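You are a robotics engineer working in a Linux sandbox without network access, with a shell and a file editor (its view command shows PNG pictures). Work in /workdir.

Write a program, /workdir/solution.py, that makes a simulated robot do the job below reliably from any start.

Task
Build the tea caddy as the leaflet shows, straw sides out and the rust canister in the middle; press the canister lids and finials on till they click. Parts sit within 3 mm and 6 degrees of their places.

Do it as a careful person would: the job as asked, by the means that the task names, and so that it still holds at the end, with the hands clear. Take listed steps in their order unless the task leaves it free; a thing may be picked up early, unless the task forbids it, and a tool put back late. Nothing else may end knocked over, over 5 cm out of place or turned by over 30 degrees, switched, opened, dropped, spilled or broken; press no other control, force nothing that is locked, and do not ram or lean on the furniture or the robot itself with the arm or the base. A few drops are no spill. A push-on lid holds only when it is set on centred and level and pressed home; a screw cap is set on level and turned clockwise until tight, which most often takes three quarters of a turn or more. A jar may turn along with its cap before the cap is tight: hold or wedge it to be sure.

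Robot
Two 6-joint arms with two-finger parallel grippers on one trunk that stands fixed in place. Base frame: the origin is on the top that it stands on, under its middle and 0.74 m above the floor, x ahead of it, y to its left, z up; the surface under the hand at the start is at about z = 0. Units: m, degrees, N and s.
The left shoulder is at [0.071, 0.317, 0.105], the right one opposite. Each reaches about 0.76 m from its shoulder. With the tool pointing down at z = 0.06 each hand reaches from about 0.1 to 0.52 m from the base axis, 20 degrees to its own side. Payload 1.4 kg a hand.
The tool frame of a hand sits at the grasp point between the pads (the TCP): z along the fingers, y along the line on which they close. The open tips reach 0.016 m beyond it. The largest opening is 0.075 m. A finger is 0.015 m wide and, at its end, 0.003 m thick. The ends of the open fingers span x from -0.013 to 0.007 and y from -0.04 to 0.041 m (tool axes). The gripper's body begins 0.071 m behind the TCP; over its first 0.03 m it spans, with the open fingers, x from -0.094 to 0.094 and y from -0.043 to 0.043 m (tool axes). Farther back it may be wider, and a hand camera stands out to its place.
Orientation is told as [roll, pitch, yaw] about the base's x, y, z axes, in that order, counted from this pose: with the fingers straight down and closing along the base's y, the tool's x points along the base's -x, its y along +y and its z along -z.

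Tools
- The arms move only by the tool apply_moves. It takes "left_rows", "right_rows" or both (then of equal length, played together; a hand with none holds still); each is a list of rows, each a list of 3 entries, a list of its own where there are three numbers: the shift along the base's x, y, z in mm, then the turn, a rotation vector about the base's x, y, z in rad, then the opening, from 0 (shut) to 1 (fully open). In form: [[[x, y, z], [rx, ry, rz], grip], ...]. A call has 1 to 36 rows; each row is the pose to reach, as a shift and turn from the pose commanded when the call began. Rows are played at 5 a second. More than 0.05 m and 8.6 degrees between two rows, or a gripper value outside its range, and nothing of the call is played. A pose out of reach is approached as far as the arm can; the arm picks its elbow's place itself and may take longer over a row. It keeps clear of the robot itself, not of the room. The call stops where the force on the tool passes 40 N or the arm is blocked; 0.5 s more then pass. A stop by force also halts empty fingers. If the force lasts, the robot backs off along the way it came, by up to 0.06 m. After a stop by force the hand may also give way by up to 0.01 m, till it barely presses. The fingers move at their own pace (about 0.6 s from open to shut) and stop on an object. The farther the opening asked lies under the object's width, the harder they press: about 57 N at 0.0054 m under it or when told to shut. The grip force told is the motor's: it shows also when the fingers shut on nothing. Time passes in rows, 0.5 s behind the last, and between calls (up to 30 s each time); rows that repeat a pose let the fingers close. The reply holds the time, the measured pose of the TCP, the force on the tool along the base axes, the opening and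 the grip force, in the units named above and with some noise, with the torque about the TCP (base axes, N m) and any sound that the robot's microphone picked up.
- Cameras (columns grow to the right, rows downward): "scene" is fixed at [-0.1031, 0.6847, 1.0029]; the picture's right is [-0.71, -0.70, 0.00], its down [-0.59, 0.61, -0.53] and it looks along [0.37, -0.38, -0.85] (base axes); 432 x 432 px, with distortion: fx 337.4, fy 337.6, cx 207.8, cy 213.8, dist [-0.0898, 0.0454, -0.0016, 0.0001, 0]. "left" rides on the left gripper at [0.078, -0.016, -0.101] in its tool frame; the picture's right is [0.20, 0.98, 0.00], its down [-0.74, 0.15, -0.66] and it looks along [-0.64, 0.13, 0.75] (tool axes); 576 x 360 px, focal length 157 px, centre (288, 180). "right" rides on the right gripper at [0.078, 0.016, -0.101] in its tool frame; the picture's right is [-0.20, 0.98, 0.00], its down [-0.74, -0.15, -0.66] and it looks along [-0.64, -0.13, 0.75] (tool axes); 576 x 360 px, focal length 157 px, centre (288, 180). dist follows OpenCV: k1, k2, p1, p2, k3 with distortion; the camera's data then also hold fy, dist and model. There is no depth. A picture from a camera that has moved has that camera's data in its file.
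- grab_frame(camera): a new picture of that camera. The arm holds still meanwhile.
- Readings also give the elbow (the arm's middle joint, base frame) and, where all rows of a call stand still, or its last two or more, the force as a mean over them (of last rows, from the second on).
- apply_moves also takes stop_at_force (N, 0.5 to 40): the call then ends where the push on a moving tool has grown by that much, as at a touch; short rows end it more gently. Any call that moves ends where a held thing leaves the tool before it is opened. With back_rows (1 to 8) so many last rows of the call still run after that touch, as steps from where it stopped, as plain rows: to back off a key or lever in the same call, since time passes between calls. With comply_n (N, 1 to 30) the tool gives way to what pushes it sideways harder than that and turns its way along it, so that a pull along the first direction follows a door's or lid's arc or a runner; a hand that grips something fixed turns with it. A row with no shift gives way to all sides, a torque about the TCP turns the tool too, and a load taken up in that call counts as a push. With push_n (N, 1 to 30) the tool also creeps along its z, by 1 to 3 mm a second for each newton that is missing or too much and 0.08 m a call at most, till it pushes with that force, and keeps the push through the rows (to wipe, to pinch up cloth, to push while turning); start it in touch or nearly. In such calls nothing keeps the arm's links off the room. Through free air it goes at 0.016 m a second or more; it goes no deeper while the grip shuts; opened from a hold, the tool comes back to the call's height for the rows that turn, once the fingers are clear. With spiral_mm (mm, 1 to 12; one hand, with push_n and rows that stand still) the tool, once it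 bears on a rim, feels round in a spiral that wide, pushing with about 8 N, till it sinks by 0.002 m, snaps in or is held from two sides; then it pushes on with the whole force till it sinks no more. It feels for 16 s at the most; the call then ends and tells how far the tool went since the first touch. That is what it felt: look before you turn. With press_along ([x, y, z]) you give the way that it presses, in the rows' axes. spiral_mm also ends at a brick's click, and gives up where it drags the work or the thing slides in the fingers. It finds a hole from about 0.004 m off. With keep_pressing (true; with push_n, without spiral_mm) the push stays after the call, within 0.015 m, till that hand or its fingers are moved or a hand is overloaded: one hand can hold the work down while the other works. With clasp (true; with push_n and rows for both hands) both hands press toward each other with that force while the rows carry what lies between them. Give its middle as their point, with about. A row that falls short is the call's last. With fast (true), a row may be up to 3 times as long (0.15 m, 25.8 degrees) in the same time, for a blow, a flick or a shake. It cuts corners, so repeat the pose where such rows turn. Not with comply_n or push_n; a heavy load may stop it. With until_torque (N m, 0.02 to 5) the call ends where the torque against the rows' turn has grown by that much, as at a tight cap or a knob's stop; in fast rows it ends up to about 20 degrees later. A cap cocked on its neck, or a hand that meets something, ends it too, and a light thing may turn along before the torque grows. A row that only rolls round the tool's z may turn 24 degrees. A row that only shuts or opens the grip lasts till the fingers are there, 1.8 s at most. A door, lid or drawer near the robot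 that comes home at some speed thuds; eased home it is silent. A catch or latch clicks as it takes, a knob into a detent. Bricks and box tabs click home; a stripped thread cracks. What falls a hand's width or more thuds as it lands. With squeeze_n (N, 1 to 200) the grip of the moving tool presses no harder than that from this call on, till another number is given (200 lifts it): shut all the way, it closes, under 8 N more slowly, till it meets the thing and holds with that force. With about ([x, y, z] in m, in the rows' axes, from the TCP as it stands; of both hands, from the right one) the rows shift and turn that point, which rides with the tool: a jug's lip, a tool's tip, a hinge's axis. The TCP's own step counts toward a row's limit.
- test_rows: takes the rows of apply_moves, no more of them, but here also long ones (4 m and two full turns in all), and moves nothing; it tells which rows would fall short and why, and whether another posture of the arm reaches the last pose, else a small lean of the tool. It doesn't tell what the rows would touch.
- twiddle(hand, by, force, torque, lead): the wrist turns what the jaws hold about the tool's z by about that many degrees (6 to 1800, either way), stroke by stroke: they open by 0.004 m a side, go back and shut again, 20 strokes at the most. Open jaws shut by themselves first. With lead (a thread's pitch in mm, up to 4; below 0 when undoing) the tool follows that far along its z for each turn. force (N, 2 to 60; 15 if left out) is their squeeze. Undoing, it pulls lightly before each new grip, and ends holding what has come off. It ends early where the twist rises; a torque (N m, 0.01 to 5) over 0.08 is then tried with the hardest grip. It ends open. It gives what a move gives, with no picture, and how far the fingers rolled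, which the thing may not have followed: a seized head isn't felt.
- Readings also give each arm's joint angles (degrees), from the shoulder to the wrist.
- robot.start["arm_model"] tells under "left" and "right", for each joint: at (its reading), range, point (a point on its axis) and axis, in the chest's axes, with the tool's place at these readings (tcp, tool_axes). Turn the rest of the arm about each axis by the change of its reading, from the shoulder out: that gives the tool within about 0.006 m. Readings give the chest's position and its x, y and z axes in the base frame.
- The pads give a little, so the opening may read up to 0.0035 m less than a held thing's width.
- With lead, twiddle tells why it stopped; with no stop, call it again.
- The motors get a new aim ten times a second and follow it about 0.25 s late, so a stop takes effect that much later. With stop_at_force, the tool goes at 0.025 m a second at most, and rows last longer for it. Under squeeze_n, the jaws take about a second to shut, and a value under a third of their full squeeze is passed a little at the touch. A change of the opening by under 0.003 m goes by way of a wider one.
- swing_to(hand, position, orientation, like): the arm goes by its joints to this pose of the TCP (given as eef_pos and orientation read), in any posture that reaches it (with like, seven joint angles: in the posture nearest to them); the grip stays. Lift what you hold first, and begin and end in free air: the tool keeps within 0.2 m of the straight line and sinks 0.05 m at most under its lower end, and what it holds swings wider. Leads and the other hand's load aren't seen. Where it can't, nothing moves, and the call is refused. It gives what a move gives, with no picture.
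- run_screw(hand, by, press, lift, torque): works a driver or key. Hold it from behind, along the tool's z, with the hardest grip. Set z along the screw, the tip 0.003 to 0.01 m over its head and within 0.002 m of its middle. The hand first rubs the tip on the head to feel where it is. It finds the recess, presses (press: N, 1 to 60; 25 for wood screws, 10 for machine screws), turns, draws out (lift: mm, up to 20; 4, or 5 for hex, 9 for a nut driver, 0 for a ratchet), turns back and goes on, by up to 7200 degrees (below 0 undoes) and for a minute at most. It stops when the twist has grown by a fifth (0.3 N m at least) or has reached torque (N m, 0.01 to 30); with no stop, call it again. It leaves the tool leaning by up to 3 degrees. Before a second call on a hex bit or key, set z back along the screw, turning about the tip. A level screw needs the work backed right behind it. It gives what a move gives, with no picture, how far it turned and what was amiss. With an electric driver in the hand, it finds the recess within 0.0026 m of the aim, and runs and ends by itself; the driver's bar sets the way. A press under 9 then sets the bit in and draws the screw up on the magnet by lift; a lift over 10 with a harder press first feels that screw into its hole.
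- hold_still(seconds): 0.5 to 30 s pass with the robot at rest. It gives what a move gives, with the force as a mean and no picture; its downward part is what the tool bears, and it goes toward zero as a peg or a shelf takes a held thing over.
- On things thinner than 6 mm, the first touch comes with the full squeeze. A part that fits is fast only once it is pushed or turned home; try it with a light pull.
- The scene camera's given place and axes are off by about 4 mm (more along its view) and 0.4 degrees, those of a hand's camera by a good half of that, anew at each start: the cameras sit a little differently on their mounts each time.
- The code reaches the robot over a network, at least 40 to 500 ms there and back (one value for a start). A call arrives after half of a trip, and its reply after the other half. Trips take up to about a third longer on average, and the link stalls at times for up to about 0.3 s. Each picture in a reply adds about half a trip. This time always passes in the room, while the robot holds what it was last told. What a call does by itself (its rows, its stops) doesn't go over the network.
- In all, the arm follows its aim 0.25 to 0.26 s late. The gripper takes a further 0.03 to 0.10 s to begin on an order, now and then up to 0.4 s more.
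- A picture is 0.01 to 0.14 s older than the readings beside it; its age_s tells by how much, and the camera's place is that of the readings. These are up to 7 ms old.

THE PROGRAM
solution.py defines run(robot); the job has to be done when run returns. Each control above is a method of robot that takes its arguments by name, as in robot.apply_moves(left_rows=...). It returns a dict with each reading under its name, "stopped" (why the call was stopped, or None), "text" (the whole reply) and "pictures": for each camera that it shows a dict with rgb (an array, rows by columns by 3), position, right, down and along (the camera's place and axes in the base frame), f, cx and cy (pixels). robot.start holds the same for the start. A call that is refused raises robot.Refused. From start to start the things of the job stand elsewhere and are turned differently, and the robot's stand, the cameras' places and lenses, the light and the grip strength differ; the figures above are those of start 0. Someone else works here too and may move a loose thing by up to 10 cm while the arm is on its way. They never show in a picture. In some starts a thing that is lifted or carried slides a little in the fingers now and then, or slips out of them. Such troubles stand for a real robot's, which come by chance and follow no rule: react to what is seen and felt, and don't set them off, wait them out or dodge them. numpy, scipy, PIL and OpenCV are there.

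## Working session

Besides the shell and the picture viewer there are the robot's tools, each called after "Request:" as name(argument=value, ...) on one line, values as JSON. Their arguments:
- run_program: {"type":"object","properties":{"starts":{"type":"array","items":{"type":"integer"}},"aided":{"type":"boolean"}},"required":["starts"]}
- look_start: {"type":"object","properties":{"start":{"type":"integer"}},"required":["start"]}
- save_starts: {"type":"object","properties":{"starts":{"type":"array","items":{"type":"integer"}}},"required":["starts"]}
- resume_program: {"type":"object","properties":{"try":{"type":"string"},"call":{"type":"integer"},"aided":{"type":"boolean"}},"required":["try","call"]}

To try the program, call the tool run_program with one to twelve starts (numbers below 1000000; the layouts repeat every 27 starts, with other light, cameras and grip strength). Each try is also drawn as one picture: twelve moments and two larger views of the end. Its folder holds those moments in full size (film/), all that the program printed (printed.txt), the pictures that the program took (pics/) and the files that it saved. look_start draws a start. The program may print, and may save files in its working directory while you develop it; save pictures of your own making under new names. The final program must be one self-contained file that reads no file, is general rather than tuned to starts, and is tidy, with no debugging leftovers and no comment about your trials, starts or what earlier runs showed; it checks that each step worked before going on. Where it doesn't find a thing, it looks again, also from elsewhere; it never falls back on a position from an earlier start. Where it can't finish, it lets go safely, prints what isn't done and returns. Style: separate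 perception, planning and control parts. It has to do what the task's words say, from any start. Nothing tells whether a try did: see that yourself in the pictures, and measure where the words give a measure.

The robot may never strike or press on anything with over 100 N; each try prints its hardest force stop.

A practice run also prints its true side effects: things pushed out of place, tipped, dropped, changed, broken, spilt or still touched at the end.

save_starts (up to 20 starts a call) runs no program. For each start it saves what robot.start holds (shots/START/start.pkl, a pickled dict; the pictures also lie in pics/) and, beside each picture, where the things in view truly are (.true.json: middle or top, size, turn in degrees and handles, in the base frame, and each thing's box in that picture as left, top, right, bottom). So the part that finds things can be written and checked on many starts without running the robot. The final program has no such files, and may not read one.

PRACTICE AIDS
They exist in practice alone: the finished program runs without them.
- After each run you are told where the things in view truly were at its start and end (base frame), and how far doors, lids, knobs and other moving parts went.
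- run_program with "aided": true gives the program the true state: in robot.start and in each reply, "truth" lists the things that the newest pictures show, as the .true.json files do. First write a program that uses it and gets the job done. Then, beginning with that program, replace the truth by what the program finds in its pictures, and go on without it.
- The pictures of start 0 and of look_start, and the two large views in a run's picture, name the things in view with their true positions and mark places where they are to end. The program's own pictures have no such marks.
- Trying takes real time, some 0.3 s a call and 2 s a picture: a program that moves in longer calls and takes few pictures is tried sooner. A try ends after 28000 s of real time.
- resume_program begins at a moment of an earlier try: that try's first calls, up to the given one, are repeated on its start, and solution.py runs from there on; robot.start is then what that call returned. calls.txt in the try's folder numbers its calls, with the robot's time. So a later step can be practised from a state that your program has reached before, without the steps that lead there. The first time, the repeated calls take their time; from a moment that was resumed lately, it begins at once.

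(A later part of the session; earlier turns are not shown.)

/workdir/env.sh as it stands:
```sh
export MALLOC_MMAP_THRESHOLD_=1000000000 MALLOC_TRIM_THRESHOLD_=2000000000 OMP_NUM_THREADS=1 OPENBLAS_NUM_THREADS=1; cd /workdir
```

View /workdir/v/a.png

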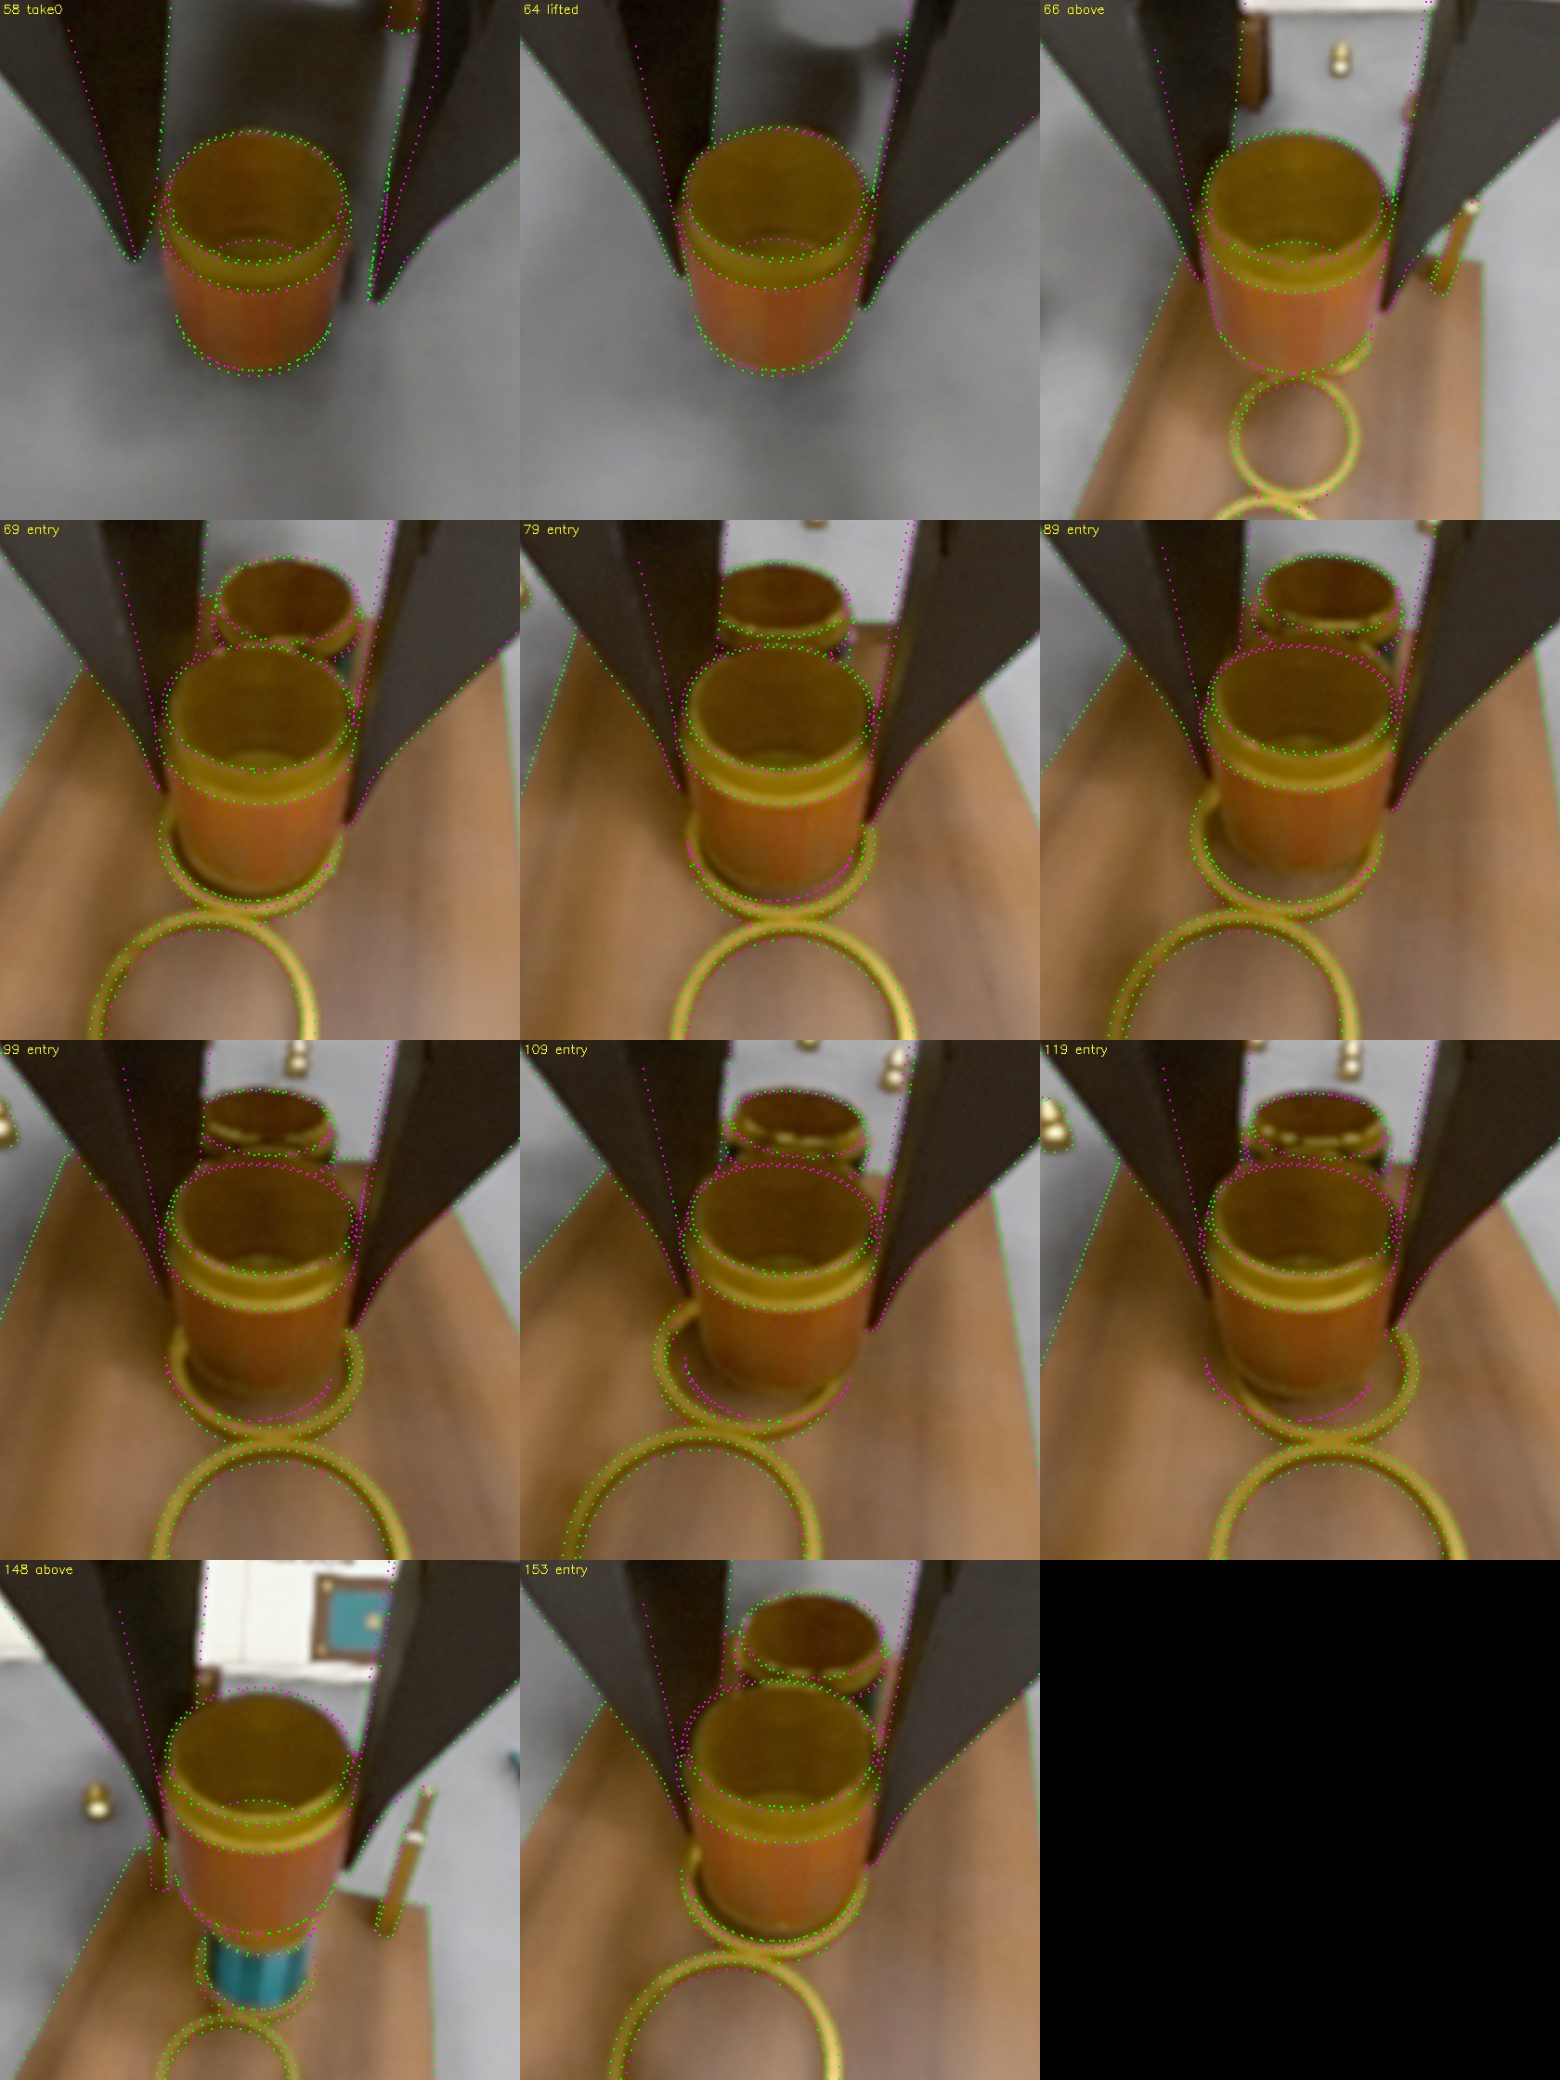

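```bash
cd /workdir; . ./env.sh; wc -l src/*.py; cat src/a_base.py src/b_shapes.py src/b_thekinds.py
```

```text
   268 src/a_base.py
    82 src/b_shapes.py
    89 src/b_thekinds.py
    70 src/c_kin.py
   182 src/d_see.py
   271 src/e_scene.py
   162 src/f_find.py
   137 src/g_room.py
   255 src/h_plan.py
   145 src/i_arm.py
   228 src/j_hands.py
   245 src/k_job.py
  2134 total
"""Builds the tea caddy with two soft arms, guided by the cameras on their hands.

The file has six parts: geometry, shapes of the things, kinematics, perception,
planning, control, and at the end the job itself. Lengths are metres and angles
radians, except in the tables of shapes, which are in millimetres.
"""
import contextlib
import functools
import itertools
import re

import cv2
import numpy as np
from scipy.spatial.transform import Rotation

MM = 0.001
DEG = np.pi / 180


# =============================================================================
# Geometry
# =============================================================================

def skew(v):
    return np.array([[0, -v[2], v[1]], [v[2], 0, -v[0]], [-v[1], v[0], 0]])


def turn(vector):
    """The rotation matrix of a rotation vector."""
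    angle = np.linalg.norm(vector)
    k = skew(np.divide(vector, max(angle, 1e-12)))
    return np.eye(3) + np.sin(angle) * k + (1 - np.cos(angle)) * k @ k


def turn_of(matrix):
    return Rotation.from_matrix(matrix).as_rotvec()


def frame(rotation=np.eye(3), place=(0, 0, 0)):
    pose = np.eye(4)
    pose[:3, :3], pose[:3, 3] = rotation, place
    return pose


def upright(x=0.0, y=0.0, z=0.0, yaw=0.0):
    return frame(turn([0, 0, yaw]), (x, y, z))


def inverse(pose):
    return frame(pose[:3, :3].T, -pose[:3, :3].T @ pose[:3, 3])


def apply(pose, points):
    return np.asarray(points) @ pose[:3, :3].T + pose[:3, 3]


def nudged(pose, step):
    """The pose shifted by step[:3] and turned by step[3:] about its own origin."""
    return frame(turn(step[3:]) @ pose[:3, :3], pose[:3, 3] + step[:3])


def gap(start, goal):
    """The step that nudges one pose onto another."""
    return np.r_[goal[:3, 3] - start[:3, 3], turn_of(goal[:3, :3] @ start[:3, :3].T)]


def raised(poses, height):
    poses = poses.copy()
    poses[..., 2, 3] += height
    return poses


def pivot(point):
    """Maps a step about this point to the same motion told about the origin."""
    matrix = np.eye(6)
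    matrix[:3, 3:] = skew(point)
    return matrix


def in_axes(pose):
    """Maps a step in the pose's own axes to the same motion told about the origin."""
    return pivot(pose[:3, 3]) @ np.kron(np.eye(2), pose[:3, :3])


def yaw_of(pose):
    return np.arctan2(pose[1, 0], pose[0, 0])


def wrap(angle, period=2 * np.pi):
    return (angle + period / 2) % period - period / 2


def unit(vectors):
    return vectors / np.maximum(np.linalg.norm(vectors, axis=-1, keepdims=True), 1e-12)


def size(vector):
    return float(np.linalg.norm(vector))


FINGERS_DOWN = np.diag([-1.0, 1.0, -1.0])


class Solid:
    """A convex solid, the meet of the half-spaces normals . x <= offsets."""
    bore = 0.0

    def hit(self, eye, rays):
        """Which rays hit the solid, how far off, and the surface's normal there."""
        slope = rays @ self.normals.T
        crossing = (self.offsets - self.normals @ eye) / np.where(abs(slope) < 1e-9, 1e-9, slope)
        entries = np.where(slope <= -1e-9, crossing, -9.0)
        near, normal = entries.max(1), self.normals[entries.argmax(1)]
        far = np.where(slope > -1e-9, crossing, 9.0).min(1)
        if self.bore:
            start, flat = (eye - self.centre)[:2], rays[:, :2]
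            a, b = (flat * flat).sum(1) + 1e-12, flat @ start
            root = np.sqrt(np.maximum(b * b - a * (start @ start - self.bore ** 2), 0))
            wall = (root - b) / a
            hollow = ((-root - b) / a < near) & (near < wall)
            near = np.where(hollow, wall, near)
            inward = np.c_[-(start + flat * wall[:, None]) / self.bore, np.zeros(len(rays))]
            normal = np.where(hollow[:, None], inward, normal)
        return (near < far) & (near > 0), near, normal


def corner_distance(beyond):
    """The distance from a solid, given the distances beyond its square-set faces; below 0 inside."""
    return np.linalg.norm(np.maximum(beyond, 0), axis=-1) + np.minimum(beyond.max(-1), 0)


def along(a, b, step):
    """Evenly spread points on a straight edge, and its direction at each."""
    count = max(1, round(size(b - a) / step))
    return a + np.outer((np.arange(count) + 0.5) / count, b - a), np.tile(unit(b - a), (count, 1))


class Block(Solid):
    """A box, or a wedge between two level rectangles (x0, x1, y0, y1), in mm."""
    EDGES = [(i, (i + 1) % 4, 4, i) for i in range(4)] + [(i + 4, (i + 1) % 4 + 4, 5, i) for i in range(4)] \
        + [(i, i + 4, (i - 1) % 4, i) for i in range(4)]

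    def __init__(self, stuff, z0, z1, low, high=None, traced=True):
        self.stuff, self.traced = stuff, traced
        c = np.array([(r[i], r[j], z) for r, z in ((low, z0), (high or low, z1))
                      for i, j in ((0, 2), (1, 2), (1, 3), (0, 3))]) * MM
        sides = [unit(np.cross(c[(i + 1) % 4] - c[i], c[i + 4] - c[i])) for i in range(4)]
        self.corners, self.normals = c, np.array(sides + [(0, 0, -1), (0, 0, 1)])
        self.offsets = (self.normals * c[[0, 1, 2, 3, 0, 4]]).sum(1)
        self.centre = c.mean(0)
        self.radius = np.linalg.norm(c - self.centre, axis=1).max()

    def distance(self, points):
        return corner_distance(points @ self.normals.T - self.offsets)

    def edges(self, eye, step):
        facing = self.normals @ eye > self.offsets
        return [along(self.corners[a], self.corners[b], step)
                for a, b, f, g in self.EDGES if facing[f] or facing[g]]


class Round(Solid):
    """An upright cylinder, tube or cut cone, in mm."""

    def __init__(self, stuff, z0, z1, r0, r1=None, at=(0, 0), bore=0.0, traced=True):
        self.stuff, self.traced, self.bore = stuff, traced, bore * MM
        self.z, self.r = np.array([z0, z1]) * MM, np.array([r0, r1 or r0]) * MM
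        self.foot = np.r_[at, 0] * MM
        self.taper = (self.r[0] - self.r[1]) / (self.z[1] - self.z[0])
        angles = np.arange(24) * np.pi / 12
        sides = unit(np.c_[np.cos(angles), np.sin(angles), np.full(24, self.taper)])
        reach = (self.r[0] + self.taper * self.z[0]) / np.hypot(1, self.taper)
        self.normals = np.vstack([sides, (0, 0, -1), (0, 0, 1)])
        self.offsets = np.r_[reach + sides @ self.foot, -self.z[0], self.z[1]]
        self.centre = self.foot + (0, 0, self.z.mean())
        self.radius = 1.02 * np.hypot(self.r.max(), (self.z[1] - self.z[0]) / 2)

    def distance(self, points):
        z = points[..., 2]
        wall = np.linalg.norm(points[..., :2] - self.foot[:2], axis=-1) - self.r[0] + self.taper * (z - self.z[0])
        return corner_distance(np.stack([wall / np.hypot(1, self.taper), self.z[0] - z, z - self.z[1]], -1))

    def edges(self, eye, step):
        found = []
        for z, r in list(zip(self.z, self.r)) + [(z, self.bore) for z in self.z if self.bore]:
            count = max(6, int(2 * np.pi * r / step))
            a = (np.arange(count) + 0.5) * 2 * np.pi / count
            found.append((self.foot + np.c_[r * np.cos(a), r * np.sin(a), np.full(count, z)],
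                          np.c_[-np.sin(a), np.cos(a), np.zeros(count)]))
        eye = eye - self.foot
        graze = (self.r[0] - self.taper * (eye[2] - self.z[0])) / max(size(eye[:2]), 1e-9)
        for side in (-1, 1) if abs(graze) < 1 else ():
            a = np.arctan2(eye[1], eye[0]) + side * np.arccos(graze)
            ends = self.foot + np.c_[self.r * np.cos(a), self.r * np.sin(a), self.z]
            found.append(along(ends[0], ends[1], step))
        return found


class Shifted:
    """A solid at another pose."""

    def __init__(self, solid, pose):
        self.solid, self.pose, self.back = solid, pose, inverse(pose)
        self.stuff, self.traced, self.centre, self.radius = solid.stuff, solid.traced, apply(pose, solid.centre), solid.radius

    def hit(self, eye, rays):
        hits, near, normal = self.solid.hit(apply(self.back, eye), rays @ self.pose[:3, :3])
        return hits, near, normal @ self.back[:3, :3]

    def distance(self, points):
        return self.solid.distance(apply(self.back, points))

    def edges(self, eye, step):
        return [(apply(self.pose, points), tangents @ self.back[:3, :3])
                for points, tangents in self.solid.edges(apply(self.back, eye), step)]


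class Shape:
    """Solids that move as one: those that are seen, and plainer ones to keep clear of."""

    def __init__(self, solids, hull=None):
        self.solids, self.hull = solids, hull or solids
        centres = np.array([s.centre for s in solids])
        self.centre = (centres.min(0) + centres.max(0)) / 2
        self.radius = max(size(s.centre - self.centre) + s.radius for s in solids + self.hull)

    def balls(self):
        """Small balls (x, y, z, radius) that fill the shape."""
        cell = max(2 * MM, self.radius / 35)
        axes = (np.arange(middle - self.radius, middle + self.radius, cell) for middle in self.centre)
        grid = np.stack(np.meshgrid(*axes), -1).reshape(-1, 3)
        inside = grid[np.min([solid.distance(grid) for solid in self.hull], 0) < 0]
        cells = np.unique((inside - inside.min(0)) // (3.97 * max(cell, 2.5 * MM)), axis=0, return_inverse=True)[1].ravel()
        centres = np.transpose([np.bincount(cells, axis) for axis in inside.T]) / np.bincount(cells)[:, None]
        depths = -np.min([solid.distance(centres) for solid in self.hull], 0)
        return np.c_[centres, np.clip(depths + 1.5 * MM, 3 * MM, 7 * MM)]


def as_one(placed):
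    """The shape that (pose, shape) pairs make together."""
    return Shape([Shifted(solid, pose) for pose, shape in placed for solid in shape.solids],
                 [Shifted(solid, pose) for pose, shape in placed for solid in shape.hull])


def cast(eye, rays, placed):
    """Traces rays through (pose, shape) pairs: depth, stuff, normal and index of what each hits."""
    count = len(rays)
    depth, stuff = np.full(count, 9.0), np.zeros(count, int)
    normal, owner = np.zeros((count, 3)), np.full(count, -1)
    for index, (pose, shape) in enumerate(placed):
        chosen = grazing(apply(pose, shape.centre) - eye, shape.radius, rays)
        start, local = (eye - pose[:3, 3]) @ pose[:3, :3], rays[chosen] @ pose[:3, :3]
        for solid in shape.solids if len(chosen) else ():
            close = grazing(solid.centre - start, solid.radius, local)
            if len(close):
                hits, near, facing = solid.hit(start, local[close])
                hits &= near < depth[chosen[close]]
                close = chosen[close[hits]]
                depth[close], stuff[close], owner[close] = near[hits], solid.stuff, index
                normal[close] = facing[hits] @ pose[:3, :3].T
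    return depth, stuff, normal, owner


def grazing(centre, radius, rays):
    """The indices of the rays from the origin that pass through a ball."""
    beyond = centre @ centre - radius ** 2
    return np.flatnonzero(rays @ centre > (np.sqrt(beyond) if beyond > 0 else -9))


# =============================================================================
# Shapes of the things, in mm, each standing on z = 0
# =============================================================================

TABLE, DARK, WOOD, HOLE, BRASS, TEAL, RUST, GOLD, PALE, BOARD, PAPER, BACK = range(12)
TINTS = np.array([(0, 0, 0), (0, 0, -.25), (.48, -.08, -.08), (.58, -.2, -.36), (.63, .24, -.13), (-.43, .34, -.1),
                  (.65, -.19, -.15), (.57, .26, -.07), (.31, 0, .04), (.56, .1, -.12), (.08, .02, .14), (.43, .04, -.07)])
CORNERS = [(1, 1), (-1, 1), (-1, -1), (1, -1)]


def square(x, y=None, at=(0, 0)):
    """A rectangle by its half widths."""
    return at[0] - x, at[0] + x, at[1] - (y or x), at[1] + (y or x)


RODS = [(80 * i, 50 * j) for i, j in CORNERS]
RINGS = [(-47, 0), (0, 0), (47, 0)]

PLINTH = Shape([Block(WOOD, 0, 16, square(99.4, 69.6))]
               + [Block(BRASS, 16, 74, square(3.6, at=rod)) for rod in RODS]
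               + [Round(BRASS, 74, 92.5, 2.9, at=rod) for rod in RODS]
               + [Round(BRASS, 16, 20.6, 23.4, at=ring, bore=21) for ring in RINGS],
               [Block(WOOD, 0, 16, square(100, 70)), Block(BRASS, 16, 20.6, square(70.5, 23.5))]
               + [Round(BRASS, 16, 96, 5, 4, at=rod) for rod in RODS])


def canister(stuff):
    return Shape([Round(BRASS, 0, 3, 20.15), Round(stuff, 3, 35.2, 20.15, bore=18),
                  Round(BRASS, 35.2, 42.3, 19.3, 18.3, bore=17.5), Round(BRASS, 3, 35.3, 19.3, bore=17.5, traced=False)], [Round(stuff, 0, 42.5, 20.4)])


def panel(half):
    """A panel with its straw side towards -y."""
    return Shape([Block(PALE, 0, 58.5, square(half - 0.6, 2.27)),
                  Block(TEAL, 0, 58.5, square(half - 0.6, 0.03, (0, -2.27)), traced=False),
                  Block(BACK, 0, 58.5, square(half - 0.6, 0.03, (0, 2.27)), traced=False)],
                 [Block(PALE, 0, 59, square(half, 2.5))])


CAP = Shape([Round(BRASS, 0, 9.3, 20.85), Round(BRASS, 9.3, 12, 20.85, 8, traced=False)], [Round(BRASS, 0, 12, 21.3)])
POST = Shape([Block(WOOD, 0, 59, square(4.2, at=(7.45 * i, 7.45 * j))) for i, j in CORNERS]
             + [Block(WOOD, 0, 59, square(8.25, 3.25)), Block(WOOD, 0, 59, square(3.25, 8.25)),
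                Block(HOLE, 59, 59.05, square(4.27))], [Block(WOOD, 0, 59.5, square(12))])
COLLAR_BARS = [(-93.75, 93.75, 38.25, 63.85), (-93.75, 93.75, -63.85, -38.25),
               (68.2, 93.75, -38.25, 38.25), (-93.75, -68.2, -38.25, 38.25)]
COLLAR = Shape([Block(WOOD, 0, 9.2, bar) for bar in COLLAR_BARS]
               + [Block(HOLE, 9.2, 9.25, square(3.9, at=rod)) for rod in RODS],
               [Block(WOOD, 0, 10, bar) for bar in COLLAR_BARS])
FINIAL = Shape([Round(BRASS, 0, 11.8, 7.05), Round(BRASS, 11.8, 16.5, 5, traced=False), Round(BRASS, 16.5, 21.8, 6.5, 1.9)],
               [Round(BRASS, 0, 23, 7.3)])
SUNBURST = Shape([Block(WOOD, 0, 7, square(67, 37.5)), Block(WOOD, 7, 11.4, square(70.2, 43.7)),
                  Block(TEAL, 11.4, 11.45, square(70.2, 43.7), traced=False),
                  Round(BRASS, 11.4, 18.8, 6, 9.5, traced=False), Round(BRASS, 18.8, 28.8, 9.55)],
                 [Block(TEAL, 0, 11.5, square(70.5, 44)), Round(BRASS, 11.5, 31, 9.8)])
RACK = Shape([Block(BOARD, 0, 16.2, square(34.9, 76))])
LEAFLET = Shape([Block(PAPER, 0, 270, (0, 2, -210, 210), (125.5, 127.5, -210, 210))],
                [Block(PAPER, 0, 280, (-6, 190, -218, 218), (120, 140, -218, 218))])

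OPEN = 0.075


# A finger's cross-sections in the tool's axes: z, back x, front x, thickness.
FINGER = [(-62, -85, 9, 24), (-50, -50, 9, 20.2), (-4.5, -20.4, 6.8, 4.6), (12, -7.8, 6.2, 3.5), (16, -2.6, 5.3, 2.2)]


def gripper(width, sections=FINGER):
    """A gripper opened to this width (mm), as its own camera sees it."""
    fingers = [Block(DARK, a[0], b[0], *((s[1], s[2], *sorted((way * width / 2, way * (width / 2 + s[3])))) for s in (a, b)),
                     traced=a[0] > -55) for a, b in zip(sections, sections[1:]) for way in (1, -1)]
    return Shape(fingers + [Block(DARK, -92, -62, (-90, 0, -45, 45), traced=False),
                            Block(DARK, -80, -62, (-90, 6, -width / 2 - 26, width / 2 + 26), traced=False),
                            Round(DARK, -200, -90, 32, at=(-44, 0), traced=False)])


MAST = Shape([Round(DARK, 0, 75, 58), Round(DARK, 75, 800, 40, at=(-12, 0))])
FOOT = Shape([Round(DARK, 0, 150, 44), Block(DARK, 0, 12, (-50, 40, -102, 102))])
OTHER_HAND = Shape([Block(DARK, -140, 20, (-100, 110, -70, 70)), Round(DARK, -290, -140, 70, at=(-44, 0))])
LINK = Shape([Round(DARK, -50, 50, 55)])
WALL = Shape([Block(DARK, 0, 900, (0, 100, -1000, 1000))])
CLUTTER = Shape([Block(DARK, 0, 100, (-200, 900, -600, 1000))])


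# =============================================================================
# Kinds of things: how they lie, and how they may be held
# =============================================================================

class Rest:
    """A way of lying on the table, with the heights (mm), turns (degrees) and stuffs by which to look for it."""

    def __init__(self, levels, yaws=(0,), pose=np.eye(4), stuffs=None):
        self.levels, self.yaws, self.pose, self.stuffs = np.array(levels) * MM, np.array(yaws) * DEG, pose, stuffs


def lying(height, length, period):
    """The rest of a long thing on its side, its axis at this height (mm)."""
    return Rest([height, 1.5 * height], range(0, period, 12), frame(turn([0, np.pi / 2, 0]), (-length / 2 * MM, 0, height * MM)))


def off_the_table(tools):
    """Poses of the tool, raised so far that the fingers keep just clear of z = 0."""
    outline = np.array([(x * MM, 0, z * MM, 1) for z, *ends, _ in FINGER for x in ends])
    return raised(tools, np.maximum(0, 1.3 * MM - (tools[..., 2, :] @ outline.T).min(-1)))


def grips(width, point, depth, yaws=(0,), leans=range(-60, 61, 5), cost=0.0):
    """Ways to hold a thing where it is so wide, with this point between the pads, `depth` beyond the TCP (mm).

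    Each is the tool's pose in the thing's axes, the width and a cost. The fingers stay above the thing's foot,
    except where they come square from the side, as to a thing that lies.
    """
    found = []
    for yaw, lean in itertools.product(yaws, leans):
        axes = turn([0, 0, yaw * DEG]) @ turn([0, lean * DEG, 0]) @ FINGERS_DOWN
        meant = frame(axes, (np.array(point) - axes[:, 2] * depth) * MM)
        pose = meant if lean in SQUARE_ON else off_the_table(meant)
        found += [(pose, width * MM, cost)] if pose[2, 3] < meant[2, 3] + 5 * MM else []
    return found


SQUARE_ON = [*range(-90, -60, 5), *range(65, 95, 5)]


def spins(count):
    """The turns that leave a thing with so many equal sides as it was."""
    return [upright(yaw=2 * np.pi * i / count) for i in range(count)]


class Kind:
    """turns leave it as it was; clarity is how well its edges show at best; feet are the points that must find their places."""

    def __init__(self, name, shape, rests=(), turns=(np.eye(4),), holds=(), clarity=1.0, feet=((0, 0),)):
        self.name, self.shape, self.rests, self.clarity = name, shape, rests, clarity
        self.turns, self.round, self.feet = np.array(turns), len(turns) > 8, np.c_[np.array(feet), np.zeros(len(feet))] * MM
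        self.grips, self.widths, self.costs = (np.array([hold[i] for hold in holds]) for i in range(3))


def canister_kind(name, stuff):
    return Kind(name + " canister", canister(stuff), [Rest([10, 25]), lying(20.2, 42, 360)], spins(24),
                grips(40.6, (0, 0, 24), 4) + grips(40.6, (0, 0, 30), 11, leans=range(-60, -30, 5), cost=1.5)
                + grips(40.6, (0, 0, 21), 8, leans=SQUARE_ON, cost=1))


def panel_kind(name, half):
    return Kind(name + " panel", panel(half), [Rest([58], range(0, 360, 5), stuffs={PAPER})],
                holds=grips(5, (0, 0, 50), 7, (0, 180)) + grips(5, (0, 0, 38), 2, (0, 180), cost=0.5),
                feet=[(-half, 0), (half, 0)])


END_OVER_END = frame(turn([np.pi, 0, 0]), (0, 0, 59.5 * MM))

PLINTHS = Kind("plinth", PLINTH, [Rest([15], range(0, 180, 10))], spins(2))
LEAFLETS = Kind("leaflet", LEAFLET, [Rest([4], range(-88, 89, 4))], clarity=0.8)
RACKS = Kind("rack", RACK, [Rest([15], range(0, 180, 8))], spins(2))
CANISTERS = [canister_kind("teal", TEAL), canister_kind("rust", RUST), canister_kind("golden", GOLD)]
CAPS = Kind("canister lid", CAP, [Rest([7])], spins(24), grips(42, (0, 0, 5), 12))
POSTS = Kind("post", POST, [Rest([10, 30, 50], range(0, 90, 15)), lying(12, 59.5, 180)],
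             spins(4) + [END_OVER_END @ spin for spin in spins(4)],
             grips(24, (0, 0, 42), 3) + grips(24, (0, 0, 27), 0, cost=0.5) + grips(24, (0, 0, 52), 11, cost=1.5)
             + grips(24, (0, 0, 30), 10, leans=SQUARE_ON, cost=1) + grips(24, (0, 0, 47), 12, leans=SQUARE_ON, cost=2)
             + grips(33, (0, 0, 47), 6, [45], range(-60, 0, 5), cost=4))
PANELS = {41: panel_kind("short", 41), 71: panel_kind("long", 71)}
SLOTS = [(PANELS[half], upright(0, y * MM, 5 * MM)) for half, y in ((41, -60), (41, -20), (71, 20), (71, 60))]
FULL_RACKS = Kind("rack of panels", as_one([(np.eye(4), RACK)] + [(pose, kind.shape) for kind, pose in SLOTS]),
                  [Rest([63], range(0, 360, 5), stuffs={PAPER})], clarity=0.7)
COLLARS = Kind("collar", COLLAR, [Rest([9], range(0, 180, 6))], spins(2), grips(26, (0, 51, 5), 12, (0, 180)), feet=RODS)
FINIALS = Kind("finial", FINIAL, [Rest([8, 16]), lying(7.1, 22, 360)], spins(24),
               grips(14.4, (0, 0, 7), 10) + grips(14.4, (0, 0, 6), 12, leans=SQUARE_ON, cost=1))
SUNBURSTS = Kind("sunburst lid", SUNBURST, [Rest([11], range(0, 180, 8), stuffs={TEAL, BRASS})], spins(2),
                 grips(19.4, (0, 0, 24), 7, range(0, 180, 15), range(-60, 61, 10)), clarity=0.7)
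```

```bash
cd /workdir; cat src/c_kin.py src/d_see.py
```

```text
# =============================================================================
# Kinematics
# =============================================================================

JOINTS = [0, 1, 3, 4, 5, 6]


class Chain:
    """One arm's joints, from the robot's own model. All methods take stacks of poses or joint angles."""

    def __init__(self, start, side):
        model, chest = start["arm_model"][side], np.array(start["chest position"])
        self.rest = np.radians(model["at"])[JOINTS]
        self.low, self.high = np.radians(model["range"])[JOINTS].T
        self.points = np.array(model["point"])[JOINTS] + chest
        self.axes = unit(np.array(model["axis"])[JOINTS])
        self.tool = frame(Rotation.from_matrix(np.transpose(model["tool_axes"])).as_matrix(), model["tcp"] + chest)
        p, a = self.points, self.axes
        self.foot = p[0, :2]
        self.wrist = apply(inverse(self.tool), p[5] + a[5] * ((p[4] - p[5]) @ a[5]))
        self.links = [size(p[2] - p[1]), size(p[3] - p[2]), size(apply(self.tool, self.wrist) - p[3])]
        self.shoulder = size(p[1, :2] - self.foot), p[1, 2]
        self.zero = self._bends(self.tool[None])[0][0]
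        probes = self.forward(self.rest + 0.02 * np.eye(6))[0]
        self.sense = np.sign(np.diag(wrap(self._bends(probes)[0] - self.zero)))

    def forward(self, angles):
        """The tool's poses, and the points and axes of the joints."""
        angles = np.atleast_2d(angles)
        pose = np.tile(np.eye(4), (len(angles), 1, 1))
        points, axes = [], []
        for point, axis, angle in zip(self.points, self.axes, (angles - self.rest).T):
            points.append(pose[:, :3, :3] @ point + pose[:, :3, 3])
            axes.append(pose[:, :3, :3] @ axis)
            k = np.zeros((4, 4))
            k[:3, :3], k[:3, 3] = skew(axis), np.cross(point, axis)
            pose = pose @ (np.eye(4) + np.sin(angle)[:, None, None] * k + (1 - np.cos(angle))[:, None, None] * (k @ k))
        return pose @ self.tool, np.stack(points, 1), np.stack(axes, 1)

    def _bends(self, poses):
        """The joints' geometric angles, and how far the arm is from fully stretched."""
        x, z = poses[:, :3, 0], poses[:, :3, 2]
        wrist = poses[:, :3, :3] @ self.wrist + poses[:, :3, 3]
        offset = wrist[:, :2] - self.foot
        swing = np.arctan2(offset[:, 1], offset[:, 0])
        out = np.c_[np.cos(swing), np.sin(swing), np.zeros(len(poses))]
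        across = np.cross((0, 0, 1), out)
        pitch = np.arctan2((z * out).sum(1), -z[:, 2])
        sway = np.arcsin(np.clip((z * across).sum(1), -1, 1))
        hinge = unit(np.cross(across, z))
        roll = np.arctan2((np.cross(hinge, x) * z).sum(1), (hinge * x).sum(1))
        upper, fore, last = self.links
        r = np.linalg.norm(offset, axis=1) - last * np.sin(pitch) - self.shoulder[0]
        h = wrist[:, 2] + last * np.cos(pitch) - self.shoulder[1]
        cosine = (r * r + h * h - upper ** 2 - fore ** 2) / (2 * upper * fore)
        elbow = np.arccos(np.clip(cosine, -1, 1))
        lift = np.arctan2(h, r) + np.arctan2(fore * np.sin(elbow), upper + fore * np.cos(elbow))
        return np.c_[swing, lift, elbow, pitch - lift + elbow, sway, roll], np.where(cosine < 1, elbow - 0.3, -cosine)

    def solve(self, poses):
        """The joint angles for these poses, and their least distance from a joint's end."""
        bends, stretch = self._bends(np.reshape(poses, (-1, 4, 4)))
        middle = (self.low + self.high) / 2
        angles = middle + wrap(self.rest + self.sense * (bends - self.zero) - middle)
        return angles, np.minimum(self.slack(angles), stretch)

    def slack(self, angles):
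        return np.minimum(angles - self.low, self.high - angles).min(-1)


# =============================================================================
# Perception: pictures, and how well a shape's edges lie on them
# =============================================================================

def sample(image, pixels):
    flat = pixels.reshape(len(pixels), -1, 2).astype(np.float32)
    values = cv2.remap(image, flat[..., 0], flat[..., 1], cv2.INTER_LINEAR, borderMode=cv2.BORDER_REPLICATE)
    return values.reshape(pixels.shape[:-1] + image.shape[2:])


def tint_of(rgb):
    """Red against blue and green against both, whatever the brightness; and the brightness, weighed less."""
    red, green, blue = np.moveaxis(rgb, -1, 0)
    warm, leafy, total = red - blue, 2 * green - red - blue, red + green + blue + 12
    scale = np.hypot(warm, leafy) + 0.25 * total
    return np.stack([warm / scale, leafy / scale, 0.2 * np.log(total)], -1)


class Picture:
    """A hand camera's picture, balanced so that the table is grey, with that hand's reading."""

    def __init__(self, shot, hand):
        self.hand, self.reading, self.agreement = hand, hand.reading, 0
        self.focal, self.middle = shot["f"], np.array([shot["cx"], shot["cy"]]) - 0.5
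        rgb = shot["rgb"].astype(np.float32)
        pixels = rgb[::4, ::4].reshape(-1, 3)
        shares = pixels / (pixels.sum(1, keepdims=True) + 1e-6)
        shares, grey = shares[(pixels.sum(1) > 150) & (pixels.max(1) < 235)], hand.grey
        for width in (0.09, 0.05, 0.025, 0.015):
            close = shares[np.linalg.norm(shares - grey, axis=1) < width]
            grey = np.median(close, axis=0) if len(close) > 300 else grey
        self.grey, self.image = grey, rgb / (3 * grey).astype(np.float32)
        self.tint = tint_of(self.image)
        self.extent = np.array(rgb.shape[1::-1])

    def project(self, points):
        return points[..., :2] / np.maximum(points[..., 2:], 1e-3) * self.focal + self.middle

    def rays(self, pixels):
        return unit(np.concatenate([(pixels - self.middle) / self.focal, np.ones(pixels.shape[:-1] + (1,))], -1))

    def shows(self, points, border=3):
        pixels = self.project(points)
        return (points[..., 2] > 0.02) & (pixels > border).all(-1) & (pixels < self.extent - 1 - border).all(-1)

    def likeness(self, stuffs):
        """How much each pixel looks like one of these stuffs, from 0 to 1."""
        depth = np.linalg.norm(self.tint[..., :2], axis=-1)
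        if PAPER in stuffs:
            light = self.image.mean(-1)
            table = np.median(light[(depth < 0.1) & (light > 70)])
            return np.clip((light - table) / (min(1.6 * table, 245) - table) * 3 - 1.5, 0, 1)
        nearest = (self.tint[..., :2] @ unit(TINTS[list(stuffs), :2]).T.astype(np.float32)).max(-1) / (depth + 1e-6)
        return np.clip((depth - 0.12) / 0.1, 0, 1) * np.clip((nearest - 0.88) / 0.08, 0, 1)


class Outline:
    """Points on the edges of one thing that a camera should see, with the stuff on either side."""
    NOISE = 0.4

    def __init__(self, picture, camera, placed, index, spacing=2.5):
        pose, shape = placed[index]
        view = inverse(camera) @ pose
        eye = inverse(view)[:3, 3]
        edges = [(*edge, np.full(len(edge[0]), number)) for number, solid in enumerate(shape.solids) if solid.traced
                 for edge in solid.edges(eye, spacing * max(size(solid.centre - eye), 0.1) / picture.focal)]
        points, tangents, solids = (np.concatenate(column) for column in zip(*edges))
        spots = apply(view, points)
        pixels = picture.project(spots)
        runs = picture.project(apply(view, points + 1e-4 * tangents)) - pixels
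        keep = picture.shows(spots) & (np.linalg.norm(runs, axis=1) * spots[:, 2] > 2.5e-5 * picture.focal)
        points, solids, spots, pixels, runs = (a[keep] for a in (points, solids, spots, pixels, runs))
        normals = unit(runs[:, ::-1] * (-1, 1))
        rays = picture.rays(np.concatenate([pixels + k * normals for k in (0, -0.8, 0.8)])) @ camera[:3, :3].T
        depth, stuff, facing, owner = (a.reshape(3, len(points), *a.shape[1:]) for a in cast(camera[:3, 3], rays, placed))
        reach, own = np.linalg.norm(spots, axis=1), owner[1:] == index
        keep = (depth[0] > reach - 1.2 * MM) & own.any(0) & (own | (depth[1:] > reach - 2 * MM)).all(0)
        keep &= (stuff[1] != stuff[2]) | ((facing[1] * facing[2]).sum(1) < 0.7) | (abs(depth[1] - depth[2]) > 6 * MM)
        self.picture, self.points, self.normals, self.solids = picture, points[keep], normals[keep], solids[keep]
        self.stuffs, self.outward = stuff[1:, keep], (own[0] * 1.0 - own[1])[keep]
        self.change = TINTS[self.stuffs[1]] - TINTS[self.stuffs[0]]
        self.bold = np.linalg.norm(self.change, axis=1) > 0.15

    def __len__(self):
        return len(self.points)

    def slopes(self, view):
        """How far each point moves across its edge, in pixels, for a step in the thing's own axes."""
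        spots = apply(view, self.points)
        pull = np.c_[self.normals, -(self.normals * spots[:, :2]).sum(1) / spots[:, 2]]
        pull = pull * (self.picture.focal / spots[:, 2:]) @ view[:3, :3]
        return np.c_[pull, np.cross(self.points, pull)]

    def match(self, view, reach):
        """Looks across each edge for a step of the right colours: how far off it lies, and how clear it is."""
        picture, normals = self.picture, self.normals[:, None]
        span = np.ceil(np.max(reach)) + 2.5
        offsets = np.arange(-span, span + 0.1, 0.5)
        line = picture.project(apply(view, self.points))[:, None] + offsets[:, None] * normals
        colours = sum(sample(picture.image, line + k * normals[..., ::-1] * (1, -1)) for k in (-1, 0, 1)) / 3
        steps = colours[:, 2:] - colours[:, :-2]
        strength = np.sqrt(steps.mean(-1) ** 2 + 3 * steps.var(-1))
        before, here, after, offsets = strength[:, 2:-4], strength[:, 3:-3], strength[:, 4:-2], offsets[4:-4]
        tints = tint_of(colours)
        change, wanted = tints[:, 8:] - tints[:, :-8], self.change[:, None]
        fits = np.where(self.bold[:, None],
                        np.clip(2 * (change * wanted).sum(-1) / ((wanted ** 2).sum(-1) + 1e-6), 0, 1),
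                        0.7 * np.clip(1.3 - 3 * np.linalg.norm(change[..., :2], axis=-1), 0, 1))
        far = offsets / np.reshape(reach, (-1, 1))
        score = (here >= before) * (here > after) * here / (here + 8) * fits * np.exp(-far ** 2 / 2) * (abs(far) < 1.2)
        best = np.arange(len(score)), score.argmax(1)
        a, b, c = before[best], here[best], after[best]
        clear = score[best] * (score[best] > 0.12)
        return (offsets[best[1]] + 0.25 * (a - c) / np.minimum(a - 2 * b + c, -1e-6)) * (clear > 0), clear

    def contrast(self, views, width):
        """For many views at once: how well the colours on both sides of the edges agree, from 0 to about 1."""
        chosen = np.flatnonzero(self.bold)
        chosen = chosen[::1 + len(chosen) // 120]
        spots = self.points[chosen] @ views[:, :3, :3].transpose(0, 2, 1) + views[:, None, :3, 3]
        pixels, side, wanted = self.picture.project(spots), width * self.normals[chosen], self.change[chosen]
        change = sample(self.picture.tint, pixels + side) - sample(self.picture.tint, pixels - side)
        square = (wanted ** 2).sum(1)
        astray = abs(change[..., 0] * wanted[:, 1] - change[..., 1] * wanted[:, 0]) / square
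        return (np.clip((change * wanted).sum(-1) / square, -0.5, 0.8) - np.clip(astray - 0.2, 0, 0.4)).mean(1) / 0.8

    def blur(self, view, doubt):
        """How far off, in pixels, the edges may be for this covariance of the thing's pose."""
        slopes = self.slopes(view)
        return float(np.sqrt(np.percentile((slopes @ doubt * slopes).sum(1), 80)))

    def fit(self, view, doubt, step, reaches, glare):
        """Draws the outline onto the picture, where the thing may look larger or smaller by `glare` pixels all round.

        Gives the step, the information gained and the share of edges met.
        """
        for reach in reaches:
            now = view @ stepped(step)
            offsets, clear = self.match(now, reach)
            slopes = np.c_[self.slopes(now), self.outward]
            misses, offsets = offsets, offsets + slopes[:, :6] @ step
            for tolerance in (reach, 0.5 * reach, 0.3 * reach):
                weights = clear / (1 + (misses / tolerance) ** 2) / (self.NOISE ** 2 * (1 + len(self) / 40))
                normal, pull = slopes.T @ (slopes * weights[:, None]), slopes.T @ (weights * offsets)
                swell = normal[6] / (normal[6, 6] + glare ** -2)
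                information = (normal - np.outer(swell, normal[6]))[:6, :6]
                step = doubt @ np.linalg.solve(information @ doubt + np.eye(6), (pull - swell * pull[6])[:6])
                grown = pull[6] / (normal[6, 6] + glare ** -2) - swell[:6] @ step
                misses = offsets - slopes @ np.r_[step, grown]
        return step, information, float(((clear > 0.15) & (abs(misses) < 0.9))[self.bold].mean())


def covariance(pose, spread, axes=None):
    """The covariance, in a pose's own axes, of these deviations along other axes (else the base's, at the pose)."""
    slopes = np.linalg.solve(in_axes(pose), in_axes(upright(*pose[:3, 3]) if axes is None else axes))
    return slopes @ np.diag(spread ** 2) @ slopes.T


def stepped(steps):
    """The poses that steps in a thing's own axes lead to."""
    steps = np.asarray(steps)
    poses = np.zeros(steps.shape[:-1] + (4, 4))
    poses[..., :3, :3] = Rotation.from_rotvec(steps[..., 3:]).as_matrix()
    poses[..., :3, 3], poses[..., 3, 3] = steps[..., :3], 1
    return poses


def grope(sights, doubt, blur, count=500):
    """Searches, by narrowing random draws, for the step that lays (outline, view) pairs best on their pictures."""
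    draws = np.random.default_rng(0)
    root, best, spread = np.linalg.cholesky(doubt), np.zeros(6), 1.3 * np.eye(6)
    for width in np.geomspace(np.clip(blur / 2, 2, 7), 1.5, 4):
        tries = best + np.vstack([np.zeros(6), draws.normal(size=(count, 6)) @ spread.T])
        poses = stepped(tries @ root.T)
        scores = np.average([outline.contrast(view @ poses, width) for outline, view in sights], axis=0,
                            weights=[np.sqrt(outline.bold.sum()) for outline, _ in sights])
        order = np.argsort(0.002 * (tries ** 2).sum(1) - scores)
        best, around = tries[order[0]], tries[order[1:20]] - tries[order[0]]
        spread, count = np.linalg.cholesky(around.T @ around / 25 + 1e-6 * np.eye(6)), 250
    return root @ best, float(scores[order[0]])
```

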